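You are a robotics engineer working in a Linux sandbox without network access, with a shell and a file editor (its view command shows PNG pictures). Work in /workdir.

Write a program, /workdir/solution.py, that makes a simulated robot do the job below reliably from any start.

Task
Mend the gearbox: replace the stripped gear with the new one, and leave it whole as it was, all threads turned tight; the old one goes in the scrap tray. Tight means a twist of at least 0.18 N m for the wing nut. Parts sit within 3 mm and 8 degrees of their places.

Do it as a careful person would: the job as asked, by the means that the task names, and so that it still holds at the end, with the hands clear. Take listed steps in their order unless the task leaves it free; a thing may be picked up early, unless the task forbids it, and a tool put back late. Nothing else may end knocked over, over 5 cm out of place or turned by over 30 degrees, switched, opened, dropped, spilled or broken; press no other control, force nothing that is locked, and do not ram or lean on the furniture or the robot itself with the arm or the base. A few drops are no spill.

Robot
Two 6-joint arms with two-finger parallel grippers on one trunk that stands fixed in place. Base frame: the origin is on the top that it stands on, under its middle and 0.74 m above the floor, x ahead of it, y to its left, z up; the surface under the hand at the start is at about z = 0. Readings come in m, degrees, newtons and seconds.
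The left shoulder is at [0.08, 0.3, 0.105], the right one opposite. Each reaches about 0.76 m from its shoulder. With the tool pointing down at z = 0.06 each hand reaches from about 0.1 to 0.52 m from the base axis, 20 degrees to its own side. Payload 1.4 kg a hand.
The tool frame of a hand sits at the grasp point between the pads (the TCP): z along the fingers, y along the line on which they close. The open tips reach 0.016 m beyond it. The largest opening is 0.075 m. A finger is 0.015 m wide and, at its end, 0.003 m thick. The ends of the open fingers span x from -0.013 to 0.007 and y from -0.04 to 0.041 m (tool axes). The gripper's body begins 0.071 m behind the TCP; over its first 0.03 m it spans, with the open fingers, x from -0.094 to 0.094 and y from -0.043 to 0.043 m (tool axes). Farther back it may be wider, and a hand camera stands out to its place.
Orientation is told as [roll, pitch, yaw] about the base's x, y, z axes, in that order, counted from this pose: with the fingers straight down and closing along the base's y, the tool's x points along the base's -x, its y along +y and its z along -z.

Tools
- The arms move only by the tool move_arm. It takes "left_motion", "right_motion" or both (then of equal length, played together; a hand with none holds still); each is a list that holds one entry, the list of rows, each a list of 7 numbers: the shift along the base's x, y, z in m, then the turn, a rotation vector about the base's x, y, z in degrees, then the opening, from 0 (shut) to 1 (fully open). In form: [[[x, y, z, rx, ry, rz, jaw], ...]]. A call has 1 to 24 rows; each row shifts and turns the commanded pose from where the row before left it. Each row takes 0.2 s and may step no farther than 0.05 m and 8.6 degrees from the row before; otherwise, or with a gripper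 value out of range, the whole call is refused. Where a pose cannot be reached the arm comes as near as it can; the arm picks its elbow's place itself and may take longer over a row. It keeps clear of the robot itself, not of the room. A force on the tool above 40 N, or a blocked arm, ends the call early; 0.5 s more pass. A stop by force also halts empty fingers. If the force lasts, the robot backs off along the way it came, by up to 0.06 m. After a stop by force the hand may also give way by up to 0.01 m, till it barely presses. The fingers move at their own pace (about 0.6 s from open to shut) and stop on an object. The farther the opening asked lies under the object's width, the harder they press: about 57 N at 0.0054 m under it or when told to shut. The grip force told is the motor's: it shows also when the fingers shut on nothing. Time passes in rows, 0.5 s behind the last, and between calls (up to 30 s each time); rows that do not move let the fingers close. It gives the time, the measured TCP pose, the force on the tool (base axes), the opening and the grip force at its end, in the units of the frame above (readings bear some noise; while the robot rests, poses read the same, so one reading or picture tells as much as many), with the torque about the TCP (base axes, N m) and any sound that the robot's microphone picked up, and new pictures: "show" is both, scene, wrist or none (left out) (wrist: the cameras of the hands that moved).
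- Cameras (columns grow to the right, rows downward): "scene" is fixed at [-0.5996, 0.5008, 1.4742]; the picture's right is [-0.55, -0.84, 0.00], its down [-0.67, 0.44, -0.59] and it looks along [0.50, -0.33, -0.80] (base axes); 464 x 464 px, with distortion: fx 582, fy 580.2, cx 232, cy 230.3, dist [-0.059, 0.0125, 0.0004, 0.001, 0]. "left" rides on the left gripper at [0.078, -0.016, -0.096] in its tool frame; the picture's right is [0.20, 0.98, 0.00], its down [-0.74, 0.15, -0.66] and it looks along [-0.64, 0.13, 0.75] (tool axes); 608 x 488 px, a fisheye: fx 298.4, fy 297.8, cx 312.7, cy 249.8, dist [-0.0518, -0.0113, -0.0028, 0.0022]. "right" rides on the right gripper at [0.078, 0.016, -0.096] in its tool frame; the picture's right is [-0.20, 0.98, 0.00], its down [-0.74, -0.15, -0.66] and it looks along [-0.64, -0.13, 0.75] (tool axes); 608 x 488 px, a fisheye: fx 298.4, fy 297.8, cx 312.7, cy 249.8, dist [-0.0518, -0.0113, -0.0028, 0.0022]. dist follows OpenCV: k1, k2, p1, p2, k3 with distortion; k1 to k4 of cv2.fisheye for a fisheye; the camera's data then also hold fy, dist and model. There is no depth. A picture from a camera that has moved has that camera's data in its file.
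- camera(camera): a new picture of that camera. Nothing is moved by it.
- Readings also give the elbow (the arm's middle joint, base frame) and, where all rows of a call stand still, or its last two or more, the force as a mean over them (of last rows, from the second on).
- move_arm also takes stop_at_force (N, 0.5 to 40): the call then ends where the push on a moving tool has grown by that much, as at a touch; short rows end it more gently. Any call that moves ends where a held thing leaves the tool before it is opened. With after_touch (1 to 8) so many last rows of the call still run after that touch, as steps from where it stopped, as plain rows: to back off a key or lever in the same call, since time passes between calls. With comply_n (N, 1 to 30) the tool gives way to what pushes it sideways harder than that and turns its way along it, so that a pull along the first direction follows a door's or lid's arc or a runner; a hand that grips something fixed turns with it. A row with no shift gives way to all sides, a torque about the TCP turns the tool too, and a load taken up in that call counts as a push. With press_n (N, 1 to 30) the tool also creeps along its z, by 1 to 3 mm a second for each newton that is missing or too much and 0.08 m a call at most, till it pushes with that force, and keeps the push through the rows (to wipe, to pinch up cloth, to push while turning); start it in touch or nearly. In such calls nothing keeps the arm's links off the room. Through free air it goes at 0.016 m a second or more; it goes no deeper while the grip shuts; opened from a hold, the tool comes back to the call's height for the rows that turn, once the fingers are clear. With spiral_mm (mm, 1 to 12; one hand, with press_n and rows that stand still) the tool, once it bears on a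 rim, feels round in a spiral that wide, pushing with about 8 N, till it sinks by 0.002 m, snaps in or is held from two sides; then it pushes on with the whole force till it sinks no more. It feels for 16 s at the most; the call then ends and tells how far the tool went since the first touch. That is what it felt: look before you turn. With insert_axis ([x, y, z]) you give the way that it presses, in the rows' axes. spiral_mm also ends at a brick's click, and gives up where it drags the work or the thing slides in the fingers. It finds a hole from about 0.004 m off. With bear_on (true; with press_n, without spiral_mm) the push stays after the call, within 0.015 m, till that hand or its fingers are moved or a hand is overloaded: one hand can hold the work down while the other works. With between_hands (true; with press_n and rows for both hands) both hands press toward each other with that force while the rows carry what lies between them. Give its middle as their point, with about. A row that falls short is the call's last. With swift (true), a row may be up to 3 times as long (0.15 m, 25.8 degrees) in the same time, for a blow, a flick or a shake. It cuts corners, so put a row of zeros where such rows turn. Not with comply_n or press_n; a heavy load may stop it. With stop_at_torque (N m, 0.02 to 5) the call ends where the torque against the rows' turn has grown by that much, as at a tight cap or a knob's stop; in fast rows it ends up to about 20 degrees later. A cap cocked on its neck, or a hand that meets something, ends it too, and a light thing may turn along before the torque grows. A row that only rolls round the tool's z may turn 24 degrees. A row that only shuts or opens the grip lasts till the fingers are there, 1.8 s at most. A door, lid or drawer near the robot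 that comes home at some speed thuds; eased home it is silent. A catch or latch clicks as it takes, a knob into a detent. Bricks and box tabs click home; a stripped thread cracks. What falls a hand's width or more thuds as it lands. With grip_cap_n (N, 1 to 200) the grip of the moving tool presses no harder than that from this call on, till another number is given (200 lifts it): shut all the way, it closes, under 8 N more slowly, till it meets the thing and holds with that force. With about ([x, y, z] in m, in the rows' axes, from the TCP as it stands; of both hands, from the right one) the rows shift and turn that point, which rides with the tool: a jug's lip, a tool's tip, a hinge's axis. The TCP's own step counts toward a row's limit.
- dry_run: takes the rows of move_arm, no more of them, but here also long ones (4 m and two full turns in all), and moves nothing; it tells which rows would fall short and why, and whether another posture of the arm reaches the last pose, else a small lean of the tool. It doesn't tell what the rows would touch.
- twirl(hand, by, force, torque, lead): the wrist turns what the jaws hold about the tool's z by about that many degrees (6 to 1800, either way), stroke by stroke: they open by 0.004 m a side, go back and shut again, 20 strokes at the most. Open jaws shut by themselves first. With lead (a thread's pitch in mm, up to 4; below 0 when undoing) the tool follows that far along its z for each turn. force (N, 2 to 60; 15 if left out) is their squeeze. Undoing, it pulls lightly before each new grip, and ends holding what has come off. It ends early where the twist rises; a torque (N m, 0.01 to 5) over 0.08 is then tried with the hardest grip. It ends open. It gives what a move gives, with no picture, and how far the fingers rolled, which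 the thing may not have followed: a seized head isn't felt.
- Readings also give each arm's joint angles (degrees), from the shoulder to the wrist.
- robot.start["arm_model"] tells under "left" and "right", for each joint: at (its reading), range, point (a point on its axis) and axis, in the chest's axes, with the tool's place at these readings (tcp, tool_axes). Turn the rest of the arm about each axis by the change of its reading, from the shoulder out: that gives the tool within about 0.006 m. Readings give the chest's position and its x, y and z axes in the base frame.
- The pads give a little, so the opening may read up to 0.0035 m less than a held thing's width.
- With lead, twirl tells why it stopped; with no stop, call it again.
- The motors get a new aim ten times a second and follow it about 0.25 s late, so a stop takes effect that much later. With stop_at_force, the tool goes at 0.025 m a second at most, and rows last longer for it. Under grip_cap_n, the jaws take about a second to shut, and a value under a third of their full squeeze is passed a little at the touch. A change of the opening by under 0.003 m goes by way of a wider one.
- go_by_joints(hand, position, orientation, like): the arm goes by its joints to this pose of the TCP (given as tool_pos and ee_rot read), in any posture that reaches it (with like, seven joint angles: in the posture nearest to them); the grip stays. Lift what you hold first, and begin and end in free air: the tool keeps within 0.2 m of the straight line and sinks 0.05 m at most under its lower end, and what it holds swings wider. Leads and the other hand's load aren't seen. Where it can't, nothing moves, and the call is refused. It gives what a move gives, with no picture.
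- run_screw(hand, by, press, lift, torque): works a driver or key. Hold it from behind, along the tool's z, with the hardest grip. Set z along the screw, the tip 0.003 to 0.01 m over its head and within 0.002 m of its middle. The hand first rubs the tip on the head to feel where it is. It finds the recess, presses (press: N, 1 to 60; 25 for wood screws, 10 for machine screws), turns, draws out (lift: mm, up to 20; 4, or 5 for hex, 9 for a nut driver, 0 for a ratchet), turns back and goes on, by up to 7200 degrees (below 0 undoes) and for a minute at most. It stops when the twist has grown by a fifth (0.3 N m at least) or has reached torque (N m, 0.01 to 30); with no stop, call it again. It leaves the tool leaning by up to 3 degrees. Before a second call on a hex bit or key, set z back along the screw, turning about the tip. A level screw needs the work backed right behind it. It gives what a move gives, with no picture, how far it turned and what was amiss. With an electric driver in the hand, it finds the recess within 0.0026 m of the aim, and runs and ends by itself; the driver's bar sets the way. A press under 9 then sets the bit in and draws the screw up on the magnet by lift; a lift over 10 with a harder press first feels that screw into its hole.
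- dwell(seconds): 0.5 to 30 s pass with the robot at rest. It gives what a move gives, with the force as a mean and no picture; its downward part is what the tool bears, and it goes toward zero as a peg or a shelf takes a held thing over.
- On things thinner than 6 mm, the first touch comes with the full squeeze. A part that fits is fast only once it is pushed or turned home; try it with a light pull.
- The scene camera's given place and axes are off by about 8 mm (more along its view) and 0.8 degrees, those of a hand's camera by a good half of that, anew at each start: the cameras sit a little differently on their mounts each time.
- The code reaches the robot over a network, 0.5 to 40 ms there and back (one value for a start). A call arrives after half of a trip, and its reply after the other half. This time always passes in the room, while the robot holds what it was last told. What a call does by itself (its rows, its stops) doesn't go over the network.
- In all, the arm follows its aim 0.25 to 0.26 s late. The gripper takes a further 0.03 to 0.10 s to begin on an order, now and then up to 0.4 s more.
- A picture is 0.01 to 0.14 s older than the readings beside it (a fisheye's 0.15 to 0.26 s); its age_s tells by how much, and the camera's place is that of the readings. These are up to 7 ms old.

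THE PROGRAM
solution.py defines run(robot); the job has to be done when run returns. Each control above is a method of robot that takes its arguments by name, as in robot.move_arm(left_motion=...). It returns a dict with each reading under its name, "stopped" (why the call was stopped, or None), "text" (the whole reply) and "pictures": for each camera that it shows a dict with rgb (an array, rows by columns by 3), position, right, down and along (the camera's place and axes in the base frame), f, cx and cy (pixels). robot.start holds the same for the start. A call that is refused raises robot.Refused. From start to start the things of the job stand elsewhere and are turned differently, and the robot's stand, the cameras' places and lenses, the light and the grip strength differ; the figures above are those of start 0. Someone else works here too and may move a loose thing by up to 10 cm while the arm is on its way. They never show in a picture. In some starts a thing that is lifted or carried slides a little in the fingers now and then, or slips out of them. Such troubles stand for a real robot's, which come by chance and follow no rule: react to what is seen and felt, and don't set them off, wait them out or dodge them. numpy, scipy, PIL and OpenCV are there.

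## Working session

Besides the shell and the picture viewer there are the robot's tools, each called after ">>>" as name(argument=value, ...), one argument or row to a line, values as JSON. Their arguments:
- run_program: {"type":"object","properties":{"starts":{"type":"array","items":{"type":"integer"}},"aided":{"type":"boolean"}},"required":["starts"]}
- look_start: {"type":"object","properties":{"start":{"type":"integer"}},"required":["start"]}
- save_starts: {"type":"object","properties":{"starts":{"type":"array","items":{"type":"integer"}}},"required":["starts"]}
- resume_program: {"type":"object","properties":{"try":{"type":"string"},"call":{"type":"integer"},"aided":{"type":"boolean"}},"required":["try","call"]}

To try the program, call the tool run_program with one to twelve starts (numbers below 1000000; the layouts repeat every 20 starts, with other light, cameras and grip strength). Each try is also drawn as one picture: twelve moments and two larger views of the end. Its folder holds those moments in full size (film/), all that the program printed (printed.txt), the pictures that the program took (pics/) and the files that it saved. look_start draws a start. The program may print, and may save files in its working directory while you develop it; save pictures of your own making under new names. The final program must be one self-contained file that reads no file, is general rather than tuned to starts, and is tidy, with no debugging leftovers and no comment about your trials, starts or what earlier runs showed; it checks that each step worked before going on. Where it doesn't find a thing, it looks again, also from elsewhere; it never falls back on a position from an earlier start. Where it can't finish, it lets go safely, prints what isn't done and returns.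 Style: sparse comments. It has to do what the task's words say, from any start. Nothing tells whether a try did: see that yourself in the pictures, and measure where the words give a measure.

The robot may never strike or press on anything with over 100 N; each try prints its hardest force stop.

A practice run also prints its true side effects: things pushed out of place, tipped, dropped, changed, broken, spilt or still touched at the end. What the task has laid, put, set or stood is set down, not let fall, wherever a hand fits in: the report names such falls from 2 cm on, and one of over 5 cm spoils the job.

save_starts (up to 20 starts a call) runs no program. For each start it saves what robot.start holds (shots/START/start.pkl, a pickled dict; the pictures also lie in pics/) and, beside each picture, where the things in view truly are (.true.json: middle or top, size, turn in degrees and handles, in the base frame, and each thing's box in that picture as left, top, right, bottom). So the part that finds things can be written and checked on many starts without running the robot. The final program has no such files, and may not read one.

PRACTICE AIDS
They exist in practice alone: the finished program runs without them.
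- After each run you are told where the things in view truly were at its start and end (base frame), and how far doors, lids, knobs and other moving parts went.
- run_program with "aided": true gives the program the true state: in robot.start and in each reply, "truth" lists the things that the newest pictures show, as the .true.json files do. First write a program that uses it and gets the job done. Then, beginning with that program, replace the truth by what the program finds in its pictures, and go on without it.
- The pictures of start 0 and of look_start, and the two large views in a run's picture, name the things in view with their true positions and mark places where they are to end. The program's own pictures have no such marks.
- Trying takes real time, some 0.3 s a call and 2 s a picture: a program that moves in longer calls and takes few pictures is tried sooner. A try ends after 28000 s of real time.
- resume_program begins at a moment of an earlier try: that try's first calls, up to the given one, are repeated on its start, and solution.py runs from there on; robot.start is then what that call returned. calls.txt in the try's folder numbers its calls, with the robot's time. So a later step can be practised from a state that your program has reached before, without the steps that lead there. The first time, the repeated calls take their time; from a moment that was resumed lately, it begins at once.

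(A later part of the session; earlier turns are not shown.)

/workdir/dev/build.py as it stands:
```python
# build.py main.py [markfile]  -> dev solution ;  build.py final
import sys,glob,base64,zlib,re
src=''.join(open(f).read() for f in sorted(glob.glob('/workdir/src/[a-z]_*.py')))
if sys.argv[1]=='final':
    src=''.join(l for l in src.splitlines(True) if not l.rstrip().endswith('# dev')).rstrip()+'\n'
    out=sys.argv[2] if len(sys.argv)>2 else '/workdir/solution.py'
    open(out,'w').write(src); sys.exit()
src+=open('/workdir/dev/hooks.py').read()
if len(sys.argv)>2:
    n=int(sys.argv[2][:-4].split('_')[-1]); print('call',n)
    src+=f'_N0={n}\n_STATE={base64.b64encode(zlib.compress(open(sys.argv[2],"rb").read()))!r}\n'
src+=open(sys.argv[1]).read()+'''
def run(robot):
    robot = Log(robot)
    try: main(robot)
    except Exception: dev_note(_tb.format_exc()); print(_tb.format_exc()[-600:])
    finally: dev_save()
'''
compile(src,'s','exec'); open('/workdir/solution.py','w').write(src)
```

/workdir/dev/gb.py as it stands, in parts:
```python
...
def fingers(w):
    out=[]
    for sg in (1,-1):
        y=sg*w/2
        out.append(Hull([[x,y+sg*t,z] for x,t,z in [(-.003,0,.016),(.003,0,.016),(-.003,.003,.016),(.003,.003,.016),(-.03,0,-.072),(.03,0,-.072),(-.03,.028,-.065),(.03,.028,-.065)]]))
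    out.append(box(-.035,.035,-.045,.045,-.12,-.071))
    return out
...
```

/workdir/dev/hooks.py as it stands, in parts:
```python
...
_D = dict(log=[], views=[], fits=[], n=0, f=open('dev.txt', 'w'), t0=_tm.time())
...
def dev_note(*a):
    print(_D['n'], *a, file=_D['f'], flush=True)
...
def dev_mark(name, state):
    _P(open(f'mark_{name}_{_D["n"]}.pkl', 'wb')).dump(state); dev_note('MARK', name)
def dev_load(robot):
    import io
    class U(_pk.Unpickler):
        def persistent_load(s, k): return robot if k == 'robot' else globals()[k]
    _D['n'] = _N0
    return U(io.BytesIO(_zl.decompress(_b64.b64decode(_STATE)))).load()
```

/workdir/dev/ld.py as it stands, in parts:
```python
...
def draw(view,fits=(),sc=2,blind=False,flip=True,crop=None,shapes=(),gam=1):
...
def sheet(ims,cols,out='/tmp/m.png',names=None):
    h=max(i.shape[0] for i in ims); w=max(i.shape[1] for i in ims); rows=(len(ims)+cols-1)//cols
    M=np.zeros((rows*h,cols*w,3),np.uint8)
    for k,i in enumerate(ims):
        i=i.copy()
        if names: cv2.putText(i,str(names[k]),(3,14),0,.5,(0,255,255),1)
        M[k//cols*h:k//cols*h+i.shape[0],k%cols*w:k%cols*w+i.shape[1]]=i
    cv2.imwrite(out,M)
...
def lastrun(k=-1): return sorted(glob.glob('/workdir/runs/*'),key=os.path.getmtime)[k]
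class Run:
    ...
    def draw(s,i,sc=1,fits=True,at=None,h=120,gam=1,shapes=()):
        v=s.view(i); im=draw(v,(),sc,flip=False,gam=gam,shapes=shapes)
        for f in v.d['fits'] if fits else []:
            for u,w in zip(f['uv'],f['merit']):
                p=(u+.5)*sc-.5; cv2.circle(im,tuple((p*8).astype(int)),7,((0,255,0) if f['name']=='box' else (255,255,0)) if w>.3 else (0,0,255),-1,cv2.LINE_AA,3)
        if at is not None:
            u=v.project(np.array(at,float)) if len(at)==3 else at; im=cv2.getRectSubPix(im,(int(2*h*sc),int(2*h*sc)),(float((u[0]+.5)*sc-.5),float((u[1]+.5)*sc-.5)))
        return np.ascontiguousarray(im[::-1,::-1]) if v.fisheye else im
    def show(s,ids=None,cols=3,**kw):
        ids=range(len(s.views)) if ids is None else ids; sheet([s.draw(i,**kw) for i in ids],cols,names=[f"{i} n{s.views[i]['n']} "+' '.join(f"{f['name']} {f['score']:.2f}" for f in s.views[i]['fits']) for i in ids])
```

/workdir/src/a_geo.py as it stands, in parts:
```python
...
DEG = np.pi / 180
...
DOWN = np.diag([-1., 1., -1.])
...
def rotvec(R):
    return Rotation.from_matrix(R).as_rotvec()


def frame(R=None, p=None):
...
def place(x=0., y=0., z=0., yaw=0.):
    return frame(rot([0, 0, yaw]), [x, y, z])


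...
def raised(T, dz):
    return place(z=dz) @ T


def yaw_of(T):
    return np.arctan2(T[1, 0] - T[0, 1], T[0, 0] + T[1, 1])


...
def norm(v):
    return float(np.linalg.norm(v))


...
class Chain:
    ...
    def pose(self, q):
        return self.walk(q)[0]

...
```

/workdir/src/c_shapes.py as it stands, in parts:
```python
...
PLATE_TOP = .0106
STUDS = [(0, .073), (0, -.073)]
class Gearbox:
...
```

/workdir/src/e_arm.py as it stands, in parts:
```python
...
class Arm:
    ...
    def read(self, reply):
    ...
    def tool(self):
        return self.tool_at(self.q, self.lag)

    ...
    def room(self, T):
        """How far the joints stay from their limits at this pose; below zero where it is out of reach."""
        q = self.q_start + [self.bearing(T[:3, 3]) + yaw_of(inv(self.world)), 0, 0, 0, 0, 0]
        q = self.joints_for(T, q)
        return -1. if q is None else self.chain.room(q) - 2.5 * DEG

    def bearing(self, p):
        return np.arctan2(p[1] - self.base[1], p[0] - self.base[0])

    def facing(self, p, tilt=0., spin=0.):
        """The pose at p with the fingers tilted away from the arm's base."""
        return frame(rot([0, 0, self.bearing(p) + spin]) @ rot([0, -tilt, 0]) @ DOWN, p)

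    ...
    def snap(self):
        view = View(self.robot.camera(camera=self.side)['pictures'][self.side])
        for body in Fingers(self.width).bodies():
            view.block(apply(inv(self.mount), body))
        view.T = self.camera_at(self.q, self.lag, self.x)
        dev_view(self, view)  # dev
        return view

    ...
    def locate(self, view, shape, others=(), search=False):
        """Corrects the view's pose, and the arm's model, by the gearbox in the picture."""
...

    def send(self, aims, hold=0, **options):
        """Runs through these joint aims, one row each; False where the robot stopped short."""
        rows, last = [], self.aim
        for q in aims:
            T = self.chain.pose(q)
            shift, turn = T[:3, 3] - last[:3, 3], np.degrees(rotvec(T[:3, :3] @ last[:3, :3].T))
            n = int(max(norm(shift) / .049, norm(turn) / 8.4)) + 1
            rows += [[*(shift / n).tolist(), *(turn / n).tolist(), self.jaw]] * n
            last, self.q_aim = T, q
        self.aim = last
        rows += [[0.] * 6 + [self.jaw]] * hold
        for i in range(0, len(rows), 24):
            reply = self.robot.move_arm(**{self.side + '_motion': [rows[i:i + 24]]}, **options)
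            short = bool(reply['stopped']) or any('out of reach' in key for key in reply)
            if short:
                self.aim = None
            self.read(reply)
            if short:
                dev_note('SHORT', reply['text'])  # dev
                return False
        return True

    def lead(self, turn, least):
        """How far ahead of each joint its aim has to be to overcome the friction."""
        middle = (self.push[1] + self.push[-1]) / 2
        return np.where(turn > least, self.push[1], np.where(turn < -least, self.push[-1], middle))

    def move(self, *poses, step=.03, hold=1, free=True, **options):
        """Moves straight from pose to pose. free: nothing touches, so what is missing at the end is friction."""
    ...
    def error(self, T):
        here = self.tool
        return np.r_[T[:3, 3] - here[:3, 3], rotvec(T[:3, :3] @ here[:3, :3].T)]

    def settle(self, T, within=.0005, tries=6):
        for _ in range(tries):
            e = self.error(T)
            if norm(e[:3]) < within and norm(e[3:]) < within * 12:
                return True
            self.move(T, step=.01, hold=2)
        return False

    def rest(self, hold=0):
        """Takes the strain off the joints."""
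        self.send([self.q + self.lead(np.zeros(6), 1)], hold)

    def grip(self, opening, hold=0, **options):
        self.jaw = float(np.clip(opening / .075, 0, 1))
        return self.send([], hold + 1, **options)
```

View /tmp/m.png

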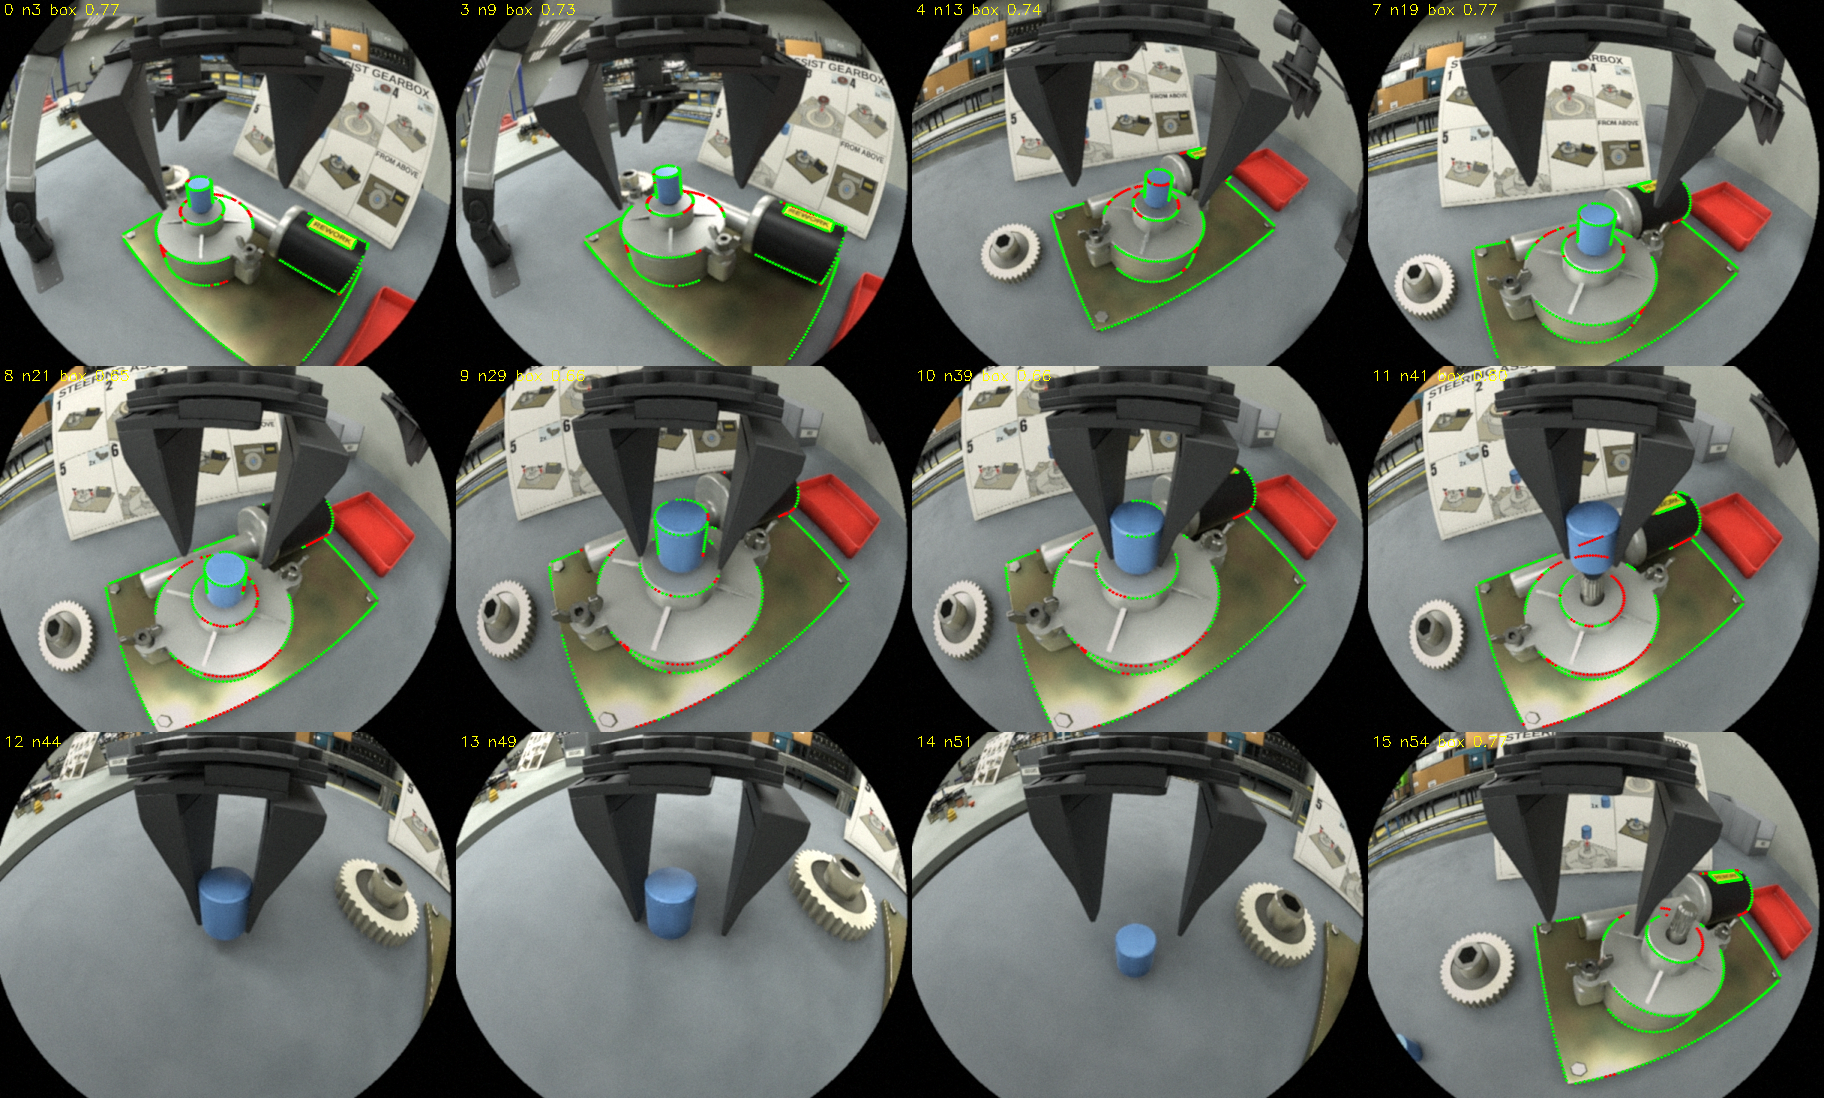

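```bash
cd /workdir; python -c "
exec(open('dev/ld.py').read())
R=Run('006_start2')
sheet([R.draw(i,sc=5,fits=False,at=a,h=45,gam=.8) for i,a in [(9,(0,.073,.07)),(8,(0,.073,.07)),(7,(0,.073,.07)),(15,(0,.073,.07)),(3,(0,-.073,.07)),(15,(0,0,.105)),(11,(0,0,.11)),(9,(0,-.073,.07))]],4)"
```

```text
(no output)
```

View /tmp/m.png

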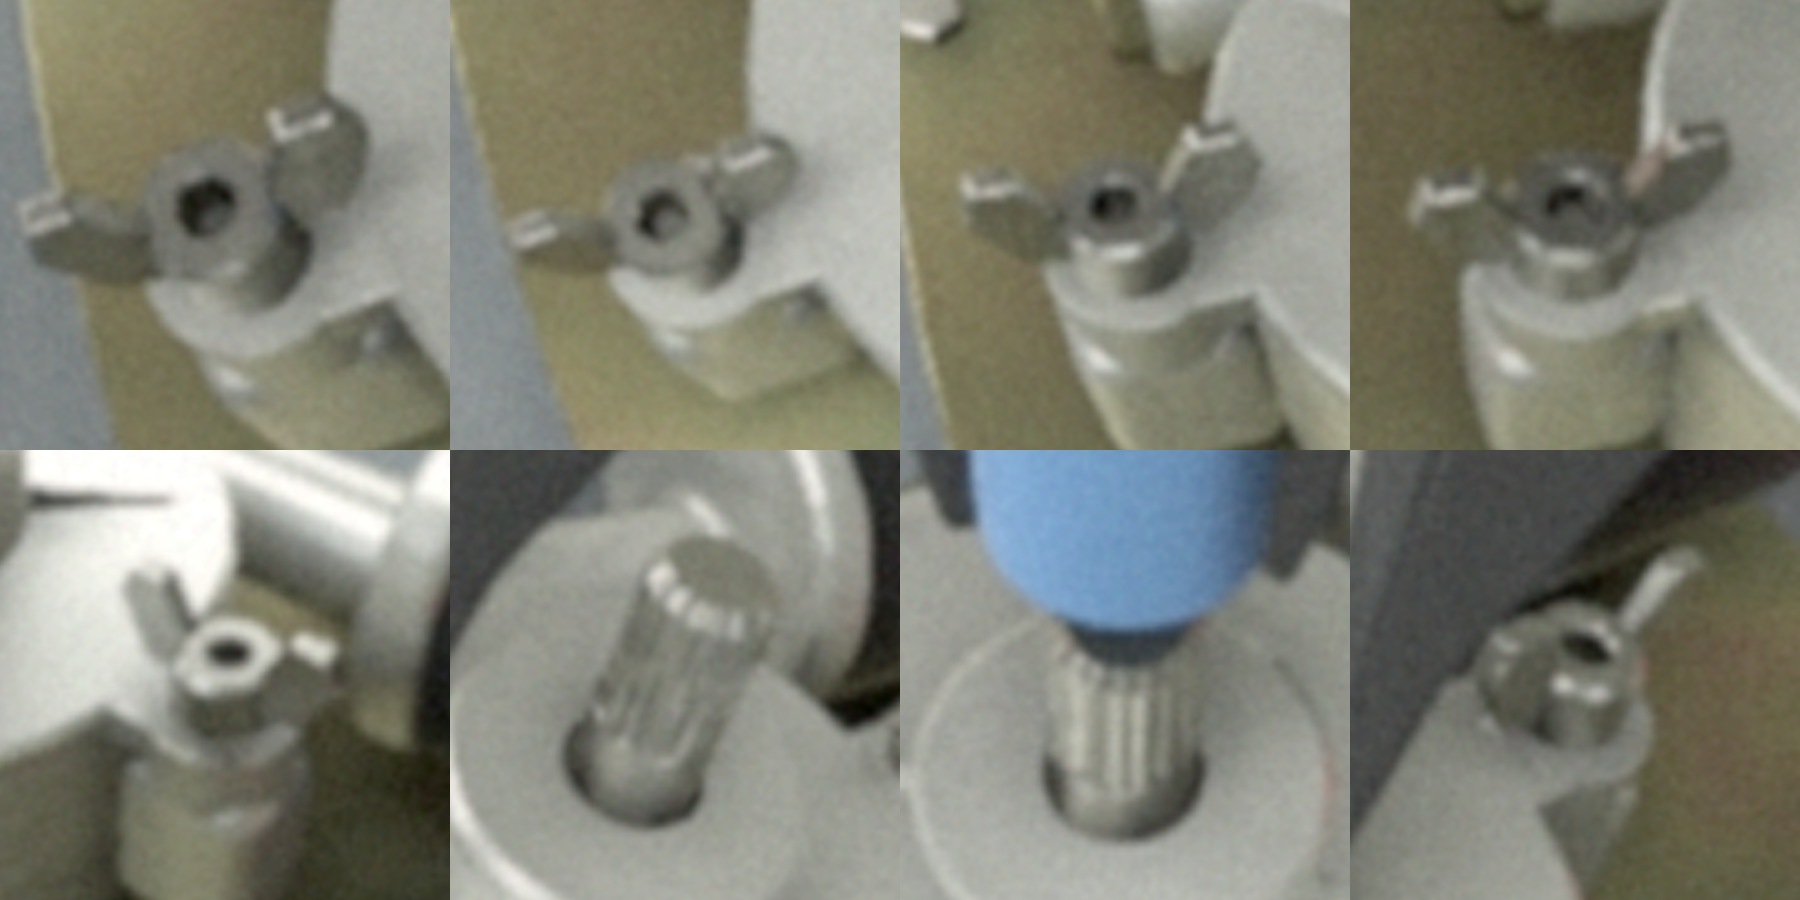

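```bash
cd /workdir; cat >> dev/hooks.py <<'E'
def tr(name): 
    return [(t['centre'],t['yaw'],t['tilt']) for t in _D.get('truth',[]) if t['name']==name]
def brief(r, side):
    other = 'right' if side == 'left' else 'left'
    return ' | '.join(l for l in r['text'].splitlines() if not l.startswith((other + '_', 'chest', side + '_elbow')))
E
cat > exp/e2.py <<'E'
def main(robot):
    arms=dev_load(robot); A=arms['left']; box=Gearbox(cap=False)
    T=frame(DOWN,[0,.073,.082]); A.jaw=.7
    A.move(raised(T,.03),hold=2); A.locate(A.snap(),box)
    A.move(T,step=.01,hold=2); A.settle(T,.001); A.locate(A.snap(),box); A.settle(T,.001); A.rest(); dev_note('rest',A.error(T))
    A.grip(0); dev_note(brief(A.reply,'left')); A.snap(); dev_note(tr('wing nut'))
    dev_mark('nutgrip',arms)
    for by in (-90,-180,-360,-720):
        r=robot.twirl(hand='left',by=by,lead=-1.0,force=20); A.aim=None; A.read(r); dev_note(by,brief(r,'left'),A.error(T)); A.snap(); dev_note(tr('wing nut'))
E
python dev/build.py exp/e2.py runs/006_start2/mark_parked_54.pkl
```

```text
call 54
```

>>> resume_program(
  try="006_start2",
  call=54,
  aided=true,
)

```text
start 2: the program ran to its end; ended at 182 s after 19 calls; force stops 0; side effects: sd nut0 is still touched; picture: runs/007_start2/film.png
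truly, at the start (base frame, m): new gear middle [0.371, 0.293, 0.018], turned 7.0 degrees; gearbox cover middle [0.31, 0.1, 0.072], turned -90.0 degrees; wing nut middle [0.31, 0.173, 0.073], turned -90.0 degrees; wing nut middle [0.31, 0.027, 0.073], turned -90.0 degrees; spline cap middle [0.31, 0.1, 0.108], turned -90.0 degrees; scrap tray top [0.32, -0.22, 0.004], turned -90.0 degrees; scrap tray middle [0.32, -0.22, 0.015], turned -90.0 degrees; parts bin middle [0.665, -0.43, 0.063], turned -88.0 degrees; leaflet middle [0.617, 0.052, 0.133], turned -98.0 degrees
truly, at the end (base frame, m): new gear middle [0.371, 0.293, 0.018], turned 7.0 degrees; shaft bearing middle [0.31, 0.1, 0.075], turned -90.0 degrees; gearbox cover middle [0.31, 0.1, 0.072], turned -90.0 degrees; wing nut middle [0.31, 0.173, 0.073], turned -12.0 degrees; wing nut middle [0.31, 0.027, 0.073], turned -90.0 degrees; spline cap middle [0.26, 0.395, 0.016], turned -28.0 degrees; scrap tray top [0.32, -0.22, 0.004], turned -90.0 degrees; scrap tray middle [0.32, -0.22, 0.015], turned -90.0 degrees; leaflet middle [0.617, 0.052, 0.133], turned -98.0 degrees; parts bin middle [0.665, -0.43, 0.063], turned -88.0 degrees
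```

```bash
cd /workdir; D=$(ls -td runs/* | head -1); echo $D; grep -v ' move ' $D/dev.txt | cut -c1-900; python -c "
exec(open('dev/ld.py').read())
R=Run(lastrun()); R.show(None,4,sc=2,fits=False,at=(0,.073,.08),h=110)"
```

```text
runs/007_start2
56 view 0 left
56 fit box 0.72 386 [ 0.71  1.49  0.23 -0.03  0.05  0.3 ]
61 view 1 left
61 fit box 0.66 314 [-1.2  -0.44  0.58  0.03  0.16 -0.12]
63 rest [ 0.0004 -0.001   0.0003 -0.0018 -0.0044 -0.0066]
64 time_s: 74.5 | left_tool_pos: [0.3074, 0.1658, 0.08] | left_ee_rot: [-2.5, -2.2, 1.2] | left_force: [1.7, -0.6, 1.5] | left_mean force: [0.56, -0.37, 0.5] | left_moment: [-0.04, 0.09, -0.01] | left_width: 0.0363 | left_grasp_force: 56.4 | left_joint angles: [23.9, 8.5, 0.0, 105.4, 62.9, 88.6, 25.1] | left joints allow a turn about the tool's z of: [150.0, -90.0]
65 view 2 left
65 [([0.31, 0.173, 0.073], -90.0, 0), ([0.31, 0.027, 0.073], -90.0, 0)]
65 MARK nutgrip
66 -90 time_s: 137.2 | left_tool_pos: [0.3152, 0.1655, 0.0788] | left_ee_rot: [-3.1, 2.1, 76.7] | left_force: [1.8, 0.0, 2.0] | left_mean force: [1.84, -0.55, 2.29] | left_moment: [-0.01, 0.05, -0.07] | left_width: 0.0749 | left_grasp_force: 0.1 | left_joint angles: [18.0, 0.0, 0.0, 115.7, 61.1, 88.2, 94.9] | fingers rolled: -90.0 | strokes: 4 [-0.0054  0.0016  0.0039  0.001  -0.013  -1.3123]
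67 view 3 left
67 [([0.31, 0.173, 0.073], -7.0, 0), ([0.31, 0.027, 0.073], -90.0, 0)]
68 -180 time_s: 177.4 | left_tool_pos: [0.3052, 0.1734, 0.0741] | left_ee_rot: [-1.6, 2.0, 98.7] | left_force: [4.2, -1.2, 0.1] | left_mean force: [3.2, -0.57, 0.01] | left_moment: [0.0, -0.09, 0.0] | left_width: 0.029 | left_grasp_force: 16.2 | left_joint angles: [18.5, -5.1, 0.0, 121.5, 61.2, 88.9, 117.3] | fingers rolled: -2.0 | strokes: 2 | stopped: the grip shut on nothing [ 0.0047 -0.006   0.0094 -0.0261 -0.0071 -1.6902]
69 view 4 left
69 [([0.31, 0.173, 0.073], -8.0, 0), ([0.31, 0.027, 0.073], -90.0, 0)]
70 -360 time_s: 179.5 | left_tool_pos: [0.3053, 0.1738, 0.0741] | left_ee_rot: [-2.8, 2.4, 98.3] | left_force: [3.1, -0.4, -0.2] | left_mean force: [3.06, -0.89, 0.17] | left_moment: [-0.01, -0.2, -0.04] | left_width: 0.0287 | left_grasp_force: 17.3 | left_joint angles: [18.6, -6.1, 0.0, 122.6, 60.0, 89.1, 117.0] | fingers rolled: 0.0 | strokes: 0 | stopped: the jaws are shut, and hold nothing [ 0.0048 -0.0065  0.0097 -0.0051  0.0052 -1.6838]
71 view 5 left
71 [([0.31, 0.173, 0.073], -9.0, 0), ([0.31, 0.027, 0.073], -90.0, 0)]
72 -720 time_s: 181.6 | left_tool_pos: [0.305, 0.1742, 0.0744] | left_ee_rot: [-4.1, 2.8, 98.2] | left_force: [2.6, 0.0, 0.6] | left_mean force: [2.8, -0.63, 0.46] | left_moment: [-0.03, -0.23, -0.02] | left_width: 0.0281 | left_grasp_force: 18.3 | left_joint angles: [18.6, -7.4, 0.0, 123.8, 58.7, 89.4, 116.9] | fingers rolled: 0.0 | strokes: 0 | stopped: the jaws are shut, and hold nothing [ 0.0052 -0.0069  0.0098  0.0171  0.0195 -1.6825]
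73 view 6 left
73 [([0.31, 0.173, 0.073], -12.0, 0), ([0.31, 0.027, 0.073], -90.0, 0)]
73 real 191 sim 181.6
```

View /tmp/m.png

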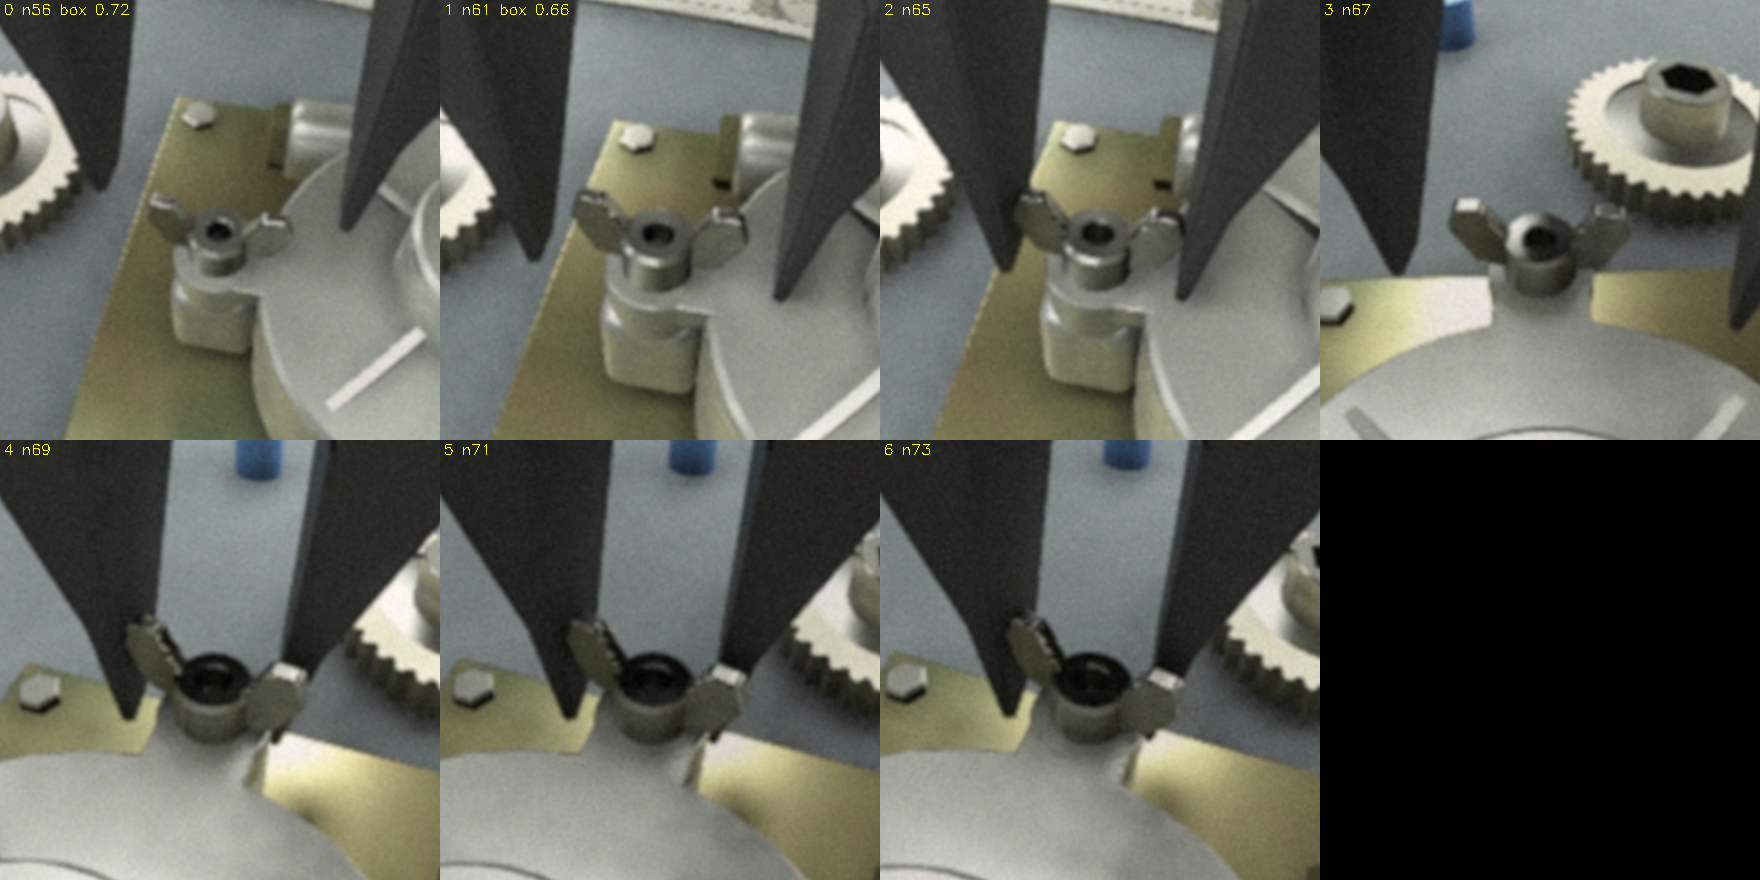

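```bash
cd /workdir; python - <<'E'
s=open('src/e_arm.py').read()
s=s.replace("""n = int(max(norm(shift) / .049, norm(turn) / 8.4)) + 1""","""n = int(max(norm(shift) / .049, norm(turn) / 8.4) / (3 if options.get('swift') else 1)) + 1""")
open('src/e_arm.py','w').write(s)
E
cat > exp/e3.py <<'E'
def main(robot):
    arms=dev_load(robot); A=arms['left']; box=Gearbox(cap=False)
    def at(a,z): return place(0,.073,z,a*DEG)@frame(DOWN,[-.0025,0,0])
    def sweep(a0,a1,z0,z1,step,**kw):
        n=int(abs(a1-a0)/step+.999)
        A.move(*[at(a0+(a1-a0)*t,z0+(z1-z0)*t) for t in np.arange(1,n+1)/n],step=1,swift=True,**kw)
    z=.086; A.grip(.052); A.move(at(0,z),hold=2); A.settle(at(0,z),.001); A.grip(0); a=0
    for k in range(8):
        step=[10,10,15,15,20,20,22,22][k]
        sweep(a,88,z,z+.003,step,free=False,hold=1); dev_note('turned',brief(A.reply,'left'),A.error(at(88,z))); 
        A.locate(A.snap(),box) if k<2 else A.snap(); dev_note(tr('wing nut')[0])
        if A.tool[2,3]>z+.0028: dev_note('FREE?'); 
        A.move(at(88,z+.006),free=False,hold=1); dev_note('pull',A.reply['left_force'],A.error(at(88,z)))
        if A.tool[2,3]>z+.0045: dev_note('FREE'); break
        A.rest(); A.grip(.052); dev_note('open',A.reply['time_s'],A.error(at(88,z)))
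        sweep(88,-92,z,z,step,hold=1); dev_note('back',A.reply['time_s'],A.error(at(-92,z))); a=-92
        A.settle(at(a,z),.0015); A.grip(0); dev_note('shut',A.reply['time_s'],A.width,A.error(at(-92,z)))
    dev_mark('strokes',arms)
E
python dev/build.py exp/e3.py runs/007_start2/mark_nutgrip_65.pkl
```

```text
call 65
```

>>> resume_program(
  try="007_start2",
  call=65,
  aided=true,
)

```text
start 2: the program ran to its end; ended at 180 s after 78 calls; force stops 0; side effects: sd nut0 is still touched; picture: runs/008_start2/film.png
truly, at the start (base frame, m): new gear middle [0.371, 0.293, 0.018], turned 7.0 degrees; gearbox cover middle [0.31, 0.1, 0.072], turned -90.0 degrees; wing nut middle [0.31, 0.173, 0.073], turned -90.0 degrees; wing nut middle [0.31, 0.027, 0.073], turned -90.0 degrees; spline cap middle [0.31, 0.1, 0.108], turned -90.0 degrees; scrap tray top [0.32, -0.22, 0.004], turned -90.0 degrees; scrap tray middle [0.32, -0.22, 0.015], turned -90.0 degrees; parts bin middle [0.665, -0.43, 0.063], turned -88.0 degrees; leaflet middle [0.617, 0.052, 0.133], turned -98.0 degrees
truly, at the end (base frame, m): new gear middle [0.371, 0.293, 0.018], turned 7.0 degrees; shaft bearing middle [0.31, 0.1, 0.075], turned -90.0 degrees; gearbox cover middle [0.31, 0.1, 0.072], turned -90.0 degrees; wing nut middle [0.31, 0.173, 0.077], turned -165.0 degrees; wing nut middle [0.31, 0.027, 0.073], turned -90.0 degrees; spline cap middle [0.26, 0.395, 0.016], turned -28.0 degrees; scrap tray top [0.32, -0.22, 0.004], turned -90.0 degrees; scrap tray middle [0.32, -0.22, 0.015], turned -90.0 degrees; leaflet middle [0.617, 0.052, 0.133], turned -98.0 degrees; parts bin middle [0.665, -0.43, 0.063], turned -88.0 degrees
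```

```bash
cd /workdir; D=$(ls -td runs/* | head -1); echo $D; grep -v ' move ' $D/dev.txt | sed 's/left_//g' | cut -c1-600; python -c "
exec(open('dev/ld.py').read())
R=Run(lastrun()); R.show(None,4,sc=2,fits=False,at=(0,.073,.08),h=110)"
```

```text
runs/008_start2
72 turned time_s: 83.6 | tool_pos: [0.3083, 0.1628, 0.0883] | ee_rot: [-3.2, 2.2, 88.4] | force: [4.0, -1.6, 0.0] | moment: [0.11, -0.36, -0.03] | width: 0.0366 | grasp_force: 56.0 | joint angles: [19.8, -3.9, 0.0, 117.3, 62.9, 89.0, 108.3] | left joints allow a turn about the tool's z of: [240.0, 0.0] [ 0.0009  0.0019 -0.0006 -0.0014  0.0053  0.0334]
73 view 0 left
73 fit box 0.76 219 [-1.45 -1.38  0.57 -0.16  0.11 -0.53]
73 ([0.31, 0.173, 0.073], -3.0, 0)
74 pull [-3.2, -0.3, -11.5] [-0.0001 -0.0006  0.0001 -0.0073  0.0053  0.009 ]
76 open 86.3 [-0.0007  0.0002  0.0003 -0.0053  0.0071  0.0025]
77 back 90.8 [-0.0027  0.0031  0.0001  0.0008  0.027  -0.0149]
79 shut 92.9 0.0366 [ 0.0003 -0.     -0.001  -0.004   0.0008  0.0069]
80 turned time_s: 97.2 | tool_pos: [0.3084, 0.164, 0.0894] | ee_rot: [-3.1, 2.0, 88.5] | force: [3.6, -0.8, 0.5] | moment: [0.03, -0.41, -0.05] | width: 0.0366 | grasp_force: 55.9 | joint angles: [19.6, -3.9, 0.0, 116.9, 63.5, 89.1, 108.2] | left joints allow a turn about the tool's z of: [240.0, 0.0] [-0.0001 -0.0012 -0.0014 -0.0108  0.0058  0.0197]
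81 view 1 left
81 fit box 0.61 228 [ 0.79 -0.23 -0.27  0.09 -0.01  0.28]
81 ([0.31, 0.173, 0.074], 179.0, 0)
82 pull [-5.0, 1.0, -6.3] [ 0.0002 -0.0029 -0.0013 -0.0096  0.0028  0.0044]
84 open 100.0 [ 0.0002 -0.0018 -0.0016 -0.0102  0.0037  0.0012]
85 back 104.3 [-0.0027 -0.     -0.0005 -0.0033  0.012  -0.0192]
88 shut 107.6 0.0363 [ 0.0008  0.0012  0.0004 -0.0028 -0.0003 -0.0006]
89 turned time_s: 110.8 | tool_pos: [0.3089, 0.1652, 0.0883] | ee_rot: [-2.9, 1.8, 88.3] | force: [1.2, -1.2, 0.0] | moment: [-0.03, -0.95, -0.06] | width: 0.0363 | grasp_force: 55.7 | joint angles: [19.4, -3.6, 0.0, 116.8, 63.4, 89.1, 107.8] | left joints allow a turn about the tool's z of: [240.0, 0.0] [ 0.0004 -0.0019 -0.0005 -0.0125  0.0018  0.0347]
90 view 2 left
90 ([0.31, 0.173, 0.074], 2.0, 0)
91 pull [-2.3, 0.3, -6.9] [ 0.0002 -0.0022 -0.0002 -0.0119 -0.0001  0.011 ]
93 open 113.4 [ 0.0001 -0.0018 -0.0002 -0.0117  0.0004  0.0058]
94 back 116.6 [-0.003   0.0005  0.0008 -0.0007  0.0135 -0.0257]
96 shut 118.7 0.0363 [ 0.0002 -0.0002  0.0011 -0.0002 -0.0085  0.0097]
97 turned time_s: 121.9 | tool_pos: [0.3088, 0.1641, 0.0877] | ee_rot: [-3.3, 2.6, 88.2] | force: [2.2, -2.3, 0.9] | moment: [0.09, -0.73, -0.04] | width: 0.0363 | grasp_force: 56.2 | joint angles: [19.3, -4.0, 0.0, 117.6, 62.5, 88.5, 107.6] | left joints allow a turn about the tool's z of: [240.0, 0.0] [-0.0001 -0.0006  0.0003  0.0043  0.0101  0.0344]
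98 view 3 left
98 ([0.31, 0.173, 0.075], -176.0, 0)
99 pull [-5.8, 2.0, -2.7] [ 0.0006  0.0004  0.0013 -0.0093  0.0005  0.0194]
101 open 124.6 [ 0.0001 -0.0001  0.0005 -0.0099  0.0004  0.007 ]
102 back 127.8 [ 0.0013 -0.0019 -0.0007 -0.0046  0.0074 -0.0179]
106 shut 132.7 0.0363 [ 0.0009 -0.      0.0003  0.0003 -0.0023  0.0035]
107 turned time_s: 135.2 | tool_pos: [0.3094, 0.1645, 0.0888] | ee_rot: [-3.6, 2.1, 87.8] | force: [1.8, -1.7, 0.4] | moment: [0.04, -0.83, -0.02] | width: 0.0363 | grasp_force: 55.8 | joint angles: [19.5, -4.0, 0.0, 117.3, 62.7, 89.1, 107.4] | left joints allow a turn about the tool's z of: [240.0, 0.0] [ 0.0001 -0.0014 -0.0007 -0.0066  0.0131  0.0423]
108 view 4 left
108 ([0.31, 0.173, 0.075], 5.0, 0)
109 pull [-6.1, 1.6, -4.2] [ 0.0004 -0.0006  0.0001 -0.0109  0.0045  0.0187]
111 open 137.9 [ 0.0001 -0.001  -0.0005 -0.0115  0.0018  0.0139]
112 back 140.5 [-0.0007 -0.0005 -0.002  -0.0031  0.0094 -0.0244]
115 shut 144.3 0.0363 [ 0.0005 -0.0001  0.     -0.002  -0.0055  0.0006]
116 turned time_s: 146.8 | tool_pos: [0.3095, 0.1644, 0.0893] | ee_rot: [-3.4, 2.3, 88.1] | force: [2.1, -2.3, -0.1] | moment: [0.06, -0.71, -0.01] | width: 0.0363 | grasp_force: 56.0 | joint angles: [19.3, -3.9, 0.0, 117.1, 62.9, 88.8, 107.5] | left joints allow a turn about the tool's z of: [240.0, 0.0] [ 0.     -0.0014 -0.0013 -0.0028  0.0089  0.0362]
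117 view 5 left
117 ([0.31, 0.173, 0.076], -173.0, 0)
118 pull [-5.3, 1.3, -7.3] [ 0.001  -0.0008 -0.0007 -0.0117  0.0032  0.0101]
120 open 149.5 [-0.0001 -0.001  -0.0009 -0.0116  0.0044  0.0066]
121 back 152.1 [-0.001  -0.0006 -0.0004 -0.0023  0.014  -0.0245]
123 shut 154.7 0.036 [ 0.0007 -0.0006 -0.0004 -0.0015 -0.0003  0.0088]
124 turned time_s: 157.2 | tool_pos: [0.3093, 0.1636, 0.0892] | ee_rot: [-3.3, 2.2, 87.8] | force: [1.4, -2.6, 0.3] | moment: [0.08, -0.89, -0.03] | width: 0.036 | grasp_force: 55.4 | joint angles: [19.5, -3.8, 0.0, 116.9, 63.1, 88.9, 107.4] | left joints allow a turn about the tool's z of: [240.0, 0.0] [ 0.0002 -0.0004 -0.0012 -0.0046  0.008   0.0426]
125 view 6 left
125 ([0.31, 0.173, 0.076], 9.0, 0)
126 pull [-3.1, 0.0, -9.0] [ 0.0004  0.0001 -0.0009 -0.0085  0.0006  0.0052]
128 open 160.2 [ 0.0032 -0.0006 -0.0007 -0.0106 -0.0085  0.0041]
129 back 162.8 [-0.0004 -0.0006 -0.0004 -0.0043  0.007  -0.0263]
131 shut 165.4 0.0356 [ 0.0005 -0.001  -0.0001 -0.0011 -0.0074  0.0128]
132 turned time_s: 168.0 | tool_pos: [0.309, 0.1637, 0.0888] | ee_rot: [-3.1, 2.3, 87.8] | force: [1.5, -1.7, -2.7] | moment: [0.02, -0.85, -0.09] | width: 0.0356 | grasp_force: 55.8 | joint angles: [19.4, -3.7, 0.0, 116.9, 63.0, 88.7, 107.4] | left joints allow a turn about the tool's z of: [240.0, 0.0] [ 0.0004 -0.0005 -0.0009 -0.0024  0.0039  0.042 ]
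133 view 7 left
133 ([0.31, 0.173, 0.077], -167.0, 0)
134 pull [-2.0, -0.2, -11.9] [ 0.0004  0.0002 -0.0006 -0.0041 -0.0023  0.0115]
136 open 170.7 [ 0.0012 -0.0001 -0.0004 -0.0046 -0.0045  0.0039]
137 back 173.2 [-0.0009 -0.0014 -0.001  -0.002   0.0085 -0.0273]
143 shut 180.4 0.0356 [ 0.001   0.0009  0.0001 -0.0033 -0.0073  0.0011]
143 MARK strokes
143 real 204 sim 180.4
```

View /tmp/m.png

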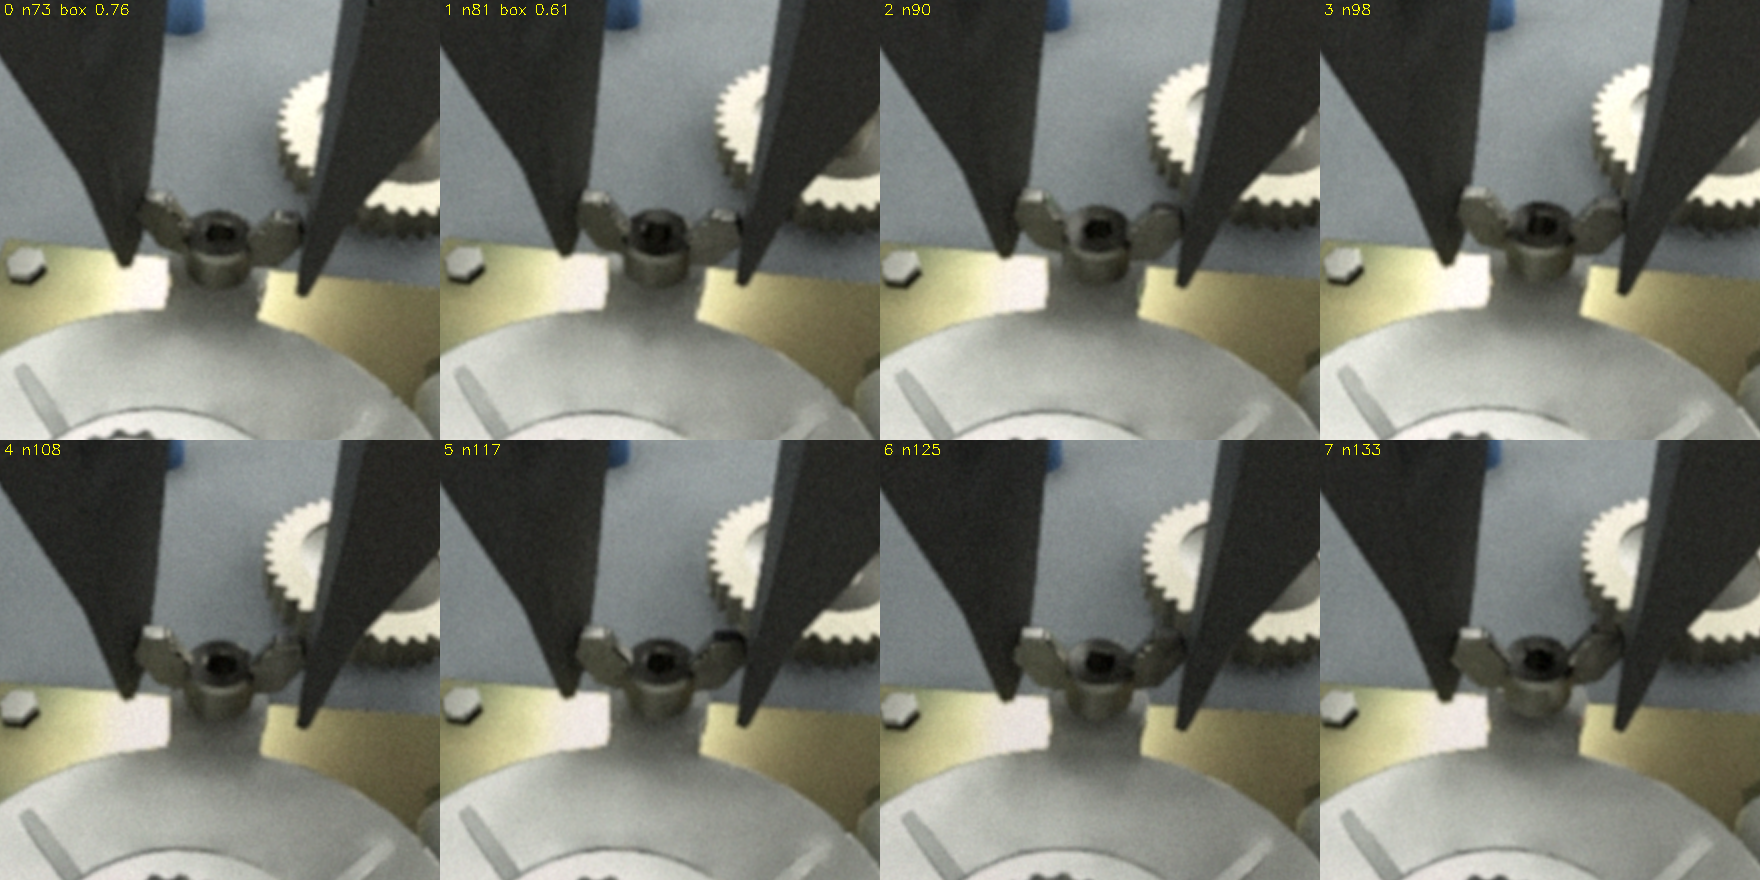

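```bash
cd /workdir; python - <<'E'
s=open('src/e_arm.py').read()
i=s.index("    def send("); j=s.index("    def lead(")
s=s[:i]+'''    def send(self, aims, hold=0, opening=None, **options):
        """Runs through these joint aims, one row each, after setting the fingers. False if stopped short."""
        rows, last = [], self.aim
        if opening is not None:
            self.jaw = float(np.clip(opening / .075, 0, 1))
            rows.append([0.] * 6 + [self.jaw])
        for q in aims:
            T = self.chain.pose(q)
            shift, turn = T[:3, 3] - last[:3, 3], np.degrees(rotvec(T[:3, :3] @ last[:3, :3].T))
            n = int(max(norm(shift) / .049, norm(turn) / 8.5) / (3 if options.get('swift') else 1)) + 1
            rows += [[*(shift / n).tolist(), *(turn / n).tolist(), self.jaw]] * n
            last, self.q_aim = T, q
        self.aim = last
        rows += [[0.] * 6 + [self.jaw]] * hold
        for i in range(0, len(rows), 24):
            reply = self.robot.move_arm(**{self.side + '_motion': [rows[i:i + 24]]}, **options)
            short = bool(reply['stopped']) or any('out of reach' in key for key in reply)
            if short:
                self.aim = None
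            self.read(reply)
            if short:
                dev_note('SHORT', brief(reply, self.side))  # dev
                return False
        return True

'''+s[j:]
s=s.replace("""    def grip(self, opening, hold=0, **options):
        self.jaw = float(np.clip(opening / .075, 0, 1))
        return self.send([], hold + 1, **options)
""","""    def grip(self, opening, **options):
        return self.send([], opening=opening, **options)
""")
open('src/e_arm.py','w').write(s)
E
cat > exp/lib2.py <<'E'
def least_tilt(A,p,spin=0):
    for t in np.arange(0,40,2.5)*DEG:
        if A.room(A.facing(p,t,spin))>0: return t
def at(xy,a,z): return place(*xy,z,a*DEG)@frame(DOWN,[-.0025,0,0])
def sweep(A,xy,a0,a1,z0,z1,step=23,**kw):
    n=int(abs(a1-a0)/step+.999)
    return A.move(*[at(xy,a0+(a1-a0)*t,z0+(z1-z0)*t) for t in np.arange(1,n+1)/n],step=1,swift=True,**kw)
def hyaw(A): return yaw_of(A.tool@frame(DOWN))/DEG
def undo(A,xy,a,hi,z,n=20):
    for k in range(n):
        z0=A.tool[2,3]
        sweep(A,xy,a,hi,z0,z0+.007,free=False,hold=0,opening=0); rise=A.tool[2,3]-z0
        dev_note('turned',k,A.reply['time_s'],'w',A.width,'rise',round(rise*1000,1),A.reply[A.side+'_force'],A.reply.get('heard'),A.error(at(xy,hi,z)),tr('wing nut'))
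        if rise>.0045: return True
        z+=.0005; a=hi-180
        A.send([A.q+A.lead(np.zeros(6),1)],0)
        sweep(A,xy,hi,a,z,z,hold=0,opening=.052); e=A.error(at(xy,a,z)); dev_note('back',A.reply['time_s'],e)
        if norm(e[:3])>.003: A.move(at(xy,a,z),hold=1)
E
cat exp/lib2.py > exp/e4.py; cat >> exp/e4.py <<'E'
def main(robot):
    arms=dev_load(robot); A=arms['left']; box=Gearbox(cap=False); xy=STUDS[0]
    A.move(at(xy,-75,.089),hold=2,opening=.052); A.settle(at(xy,-75,.089),.0015)
    ok=undo(A,xy,-75,88,.089); A.snap()
    if not ok: return
    T=A.tool; A.move(raised(T,.02),step=.005); A.snap()
    P=at((-.02,.2),30,.025); A.move(raised(P,.1)); A.move(raised(P,.015),hold=2); A.snap()
    A.move(raised(P,-.005),step=.004,hold=2,free=False); dev_note(brief(A.reply,'left'),A.tool[2,3]); A.rest(); A.grip(.06)
    A.move(raised(P,.03),step=.01); A.snap(); dev_note(tr('wing nut'))
    for yaw,dx,dy,z in [(-20,0,0,.06),(70,0,.02,.06),(-70,.03,0,.07)]:
        A.move(at((-.02+dx,.2+dy),yaw,z)); A.snap()
    A.move(A.facing([-.02,.2,.13])); A.move(A.facing([0,.073,.135],0)); A.locate(A.snap(),box)
    A.move(A.facing([0,.073,.11],0,40*DEG)); A.locate(A.snap(),box)
    A.move(A.facing([0,.073,.14],0));A.move(A.facing([-.02,.25,.15],0))
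    dev_mark('nut1',arms)
    A=arms['right']; xy=STUDS[1]; b=A.bearing(xy)/DEG; dev_note('bearing',b,[(a,round(A.room(at(xy,a,.095))/DEG,1)) for a in range(-90,200,10)])
    A.move(A.facing([-.02,-.1,.15],12*DEG),opening=.052); A.locate(A.snap(),box)
    A.move(at(xy,0,.11)); A.locate(A.snap(),box); A.move(at(xy,0,.086),step=.01); A.locate(A.snap(),box); A.settle(at(xy,0,.086),.001)
    ok=undo(A,xy,0,b+112,.086); A.snap()
    if not ok: return
    T=A.tool; A.move(raised(T,.02),step=.005); A.snap()
    P=at((-.04,-.14),60,.025+PLATE_TOP); A.move(raised(P,.075)); A.move(raised(P,.015),hold=2); A.locate(A.snap(),box)
    A.move(raised(P,-.005),step=.004,hold=2,free=False); dev_note(brief(A.reply,'right'),A.tool[2,3]); A.rest(); A.grip(.06)
    A.move(raised(P,.03),step=.01); A.locate(A.snap(),box); dev_note(tr('wing nut'))
    A.move(raised(P,.1)); A.locate(A.snap(),box); A.move(A.facing([-.02,-.3,.15],0))
    dev_mark('nut2',arms)
E
python dev/build.py exp/e4.py runs/008_start2/mark_strokes_143.pkl
```

```text
call 143
```

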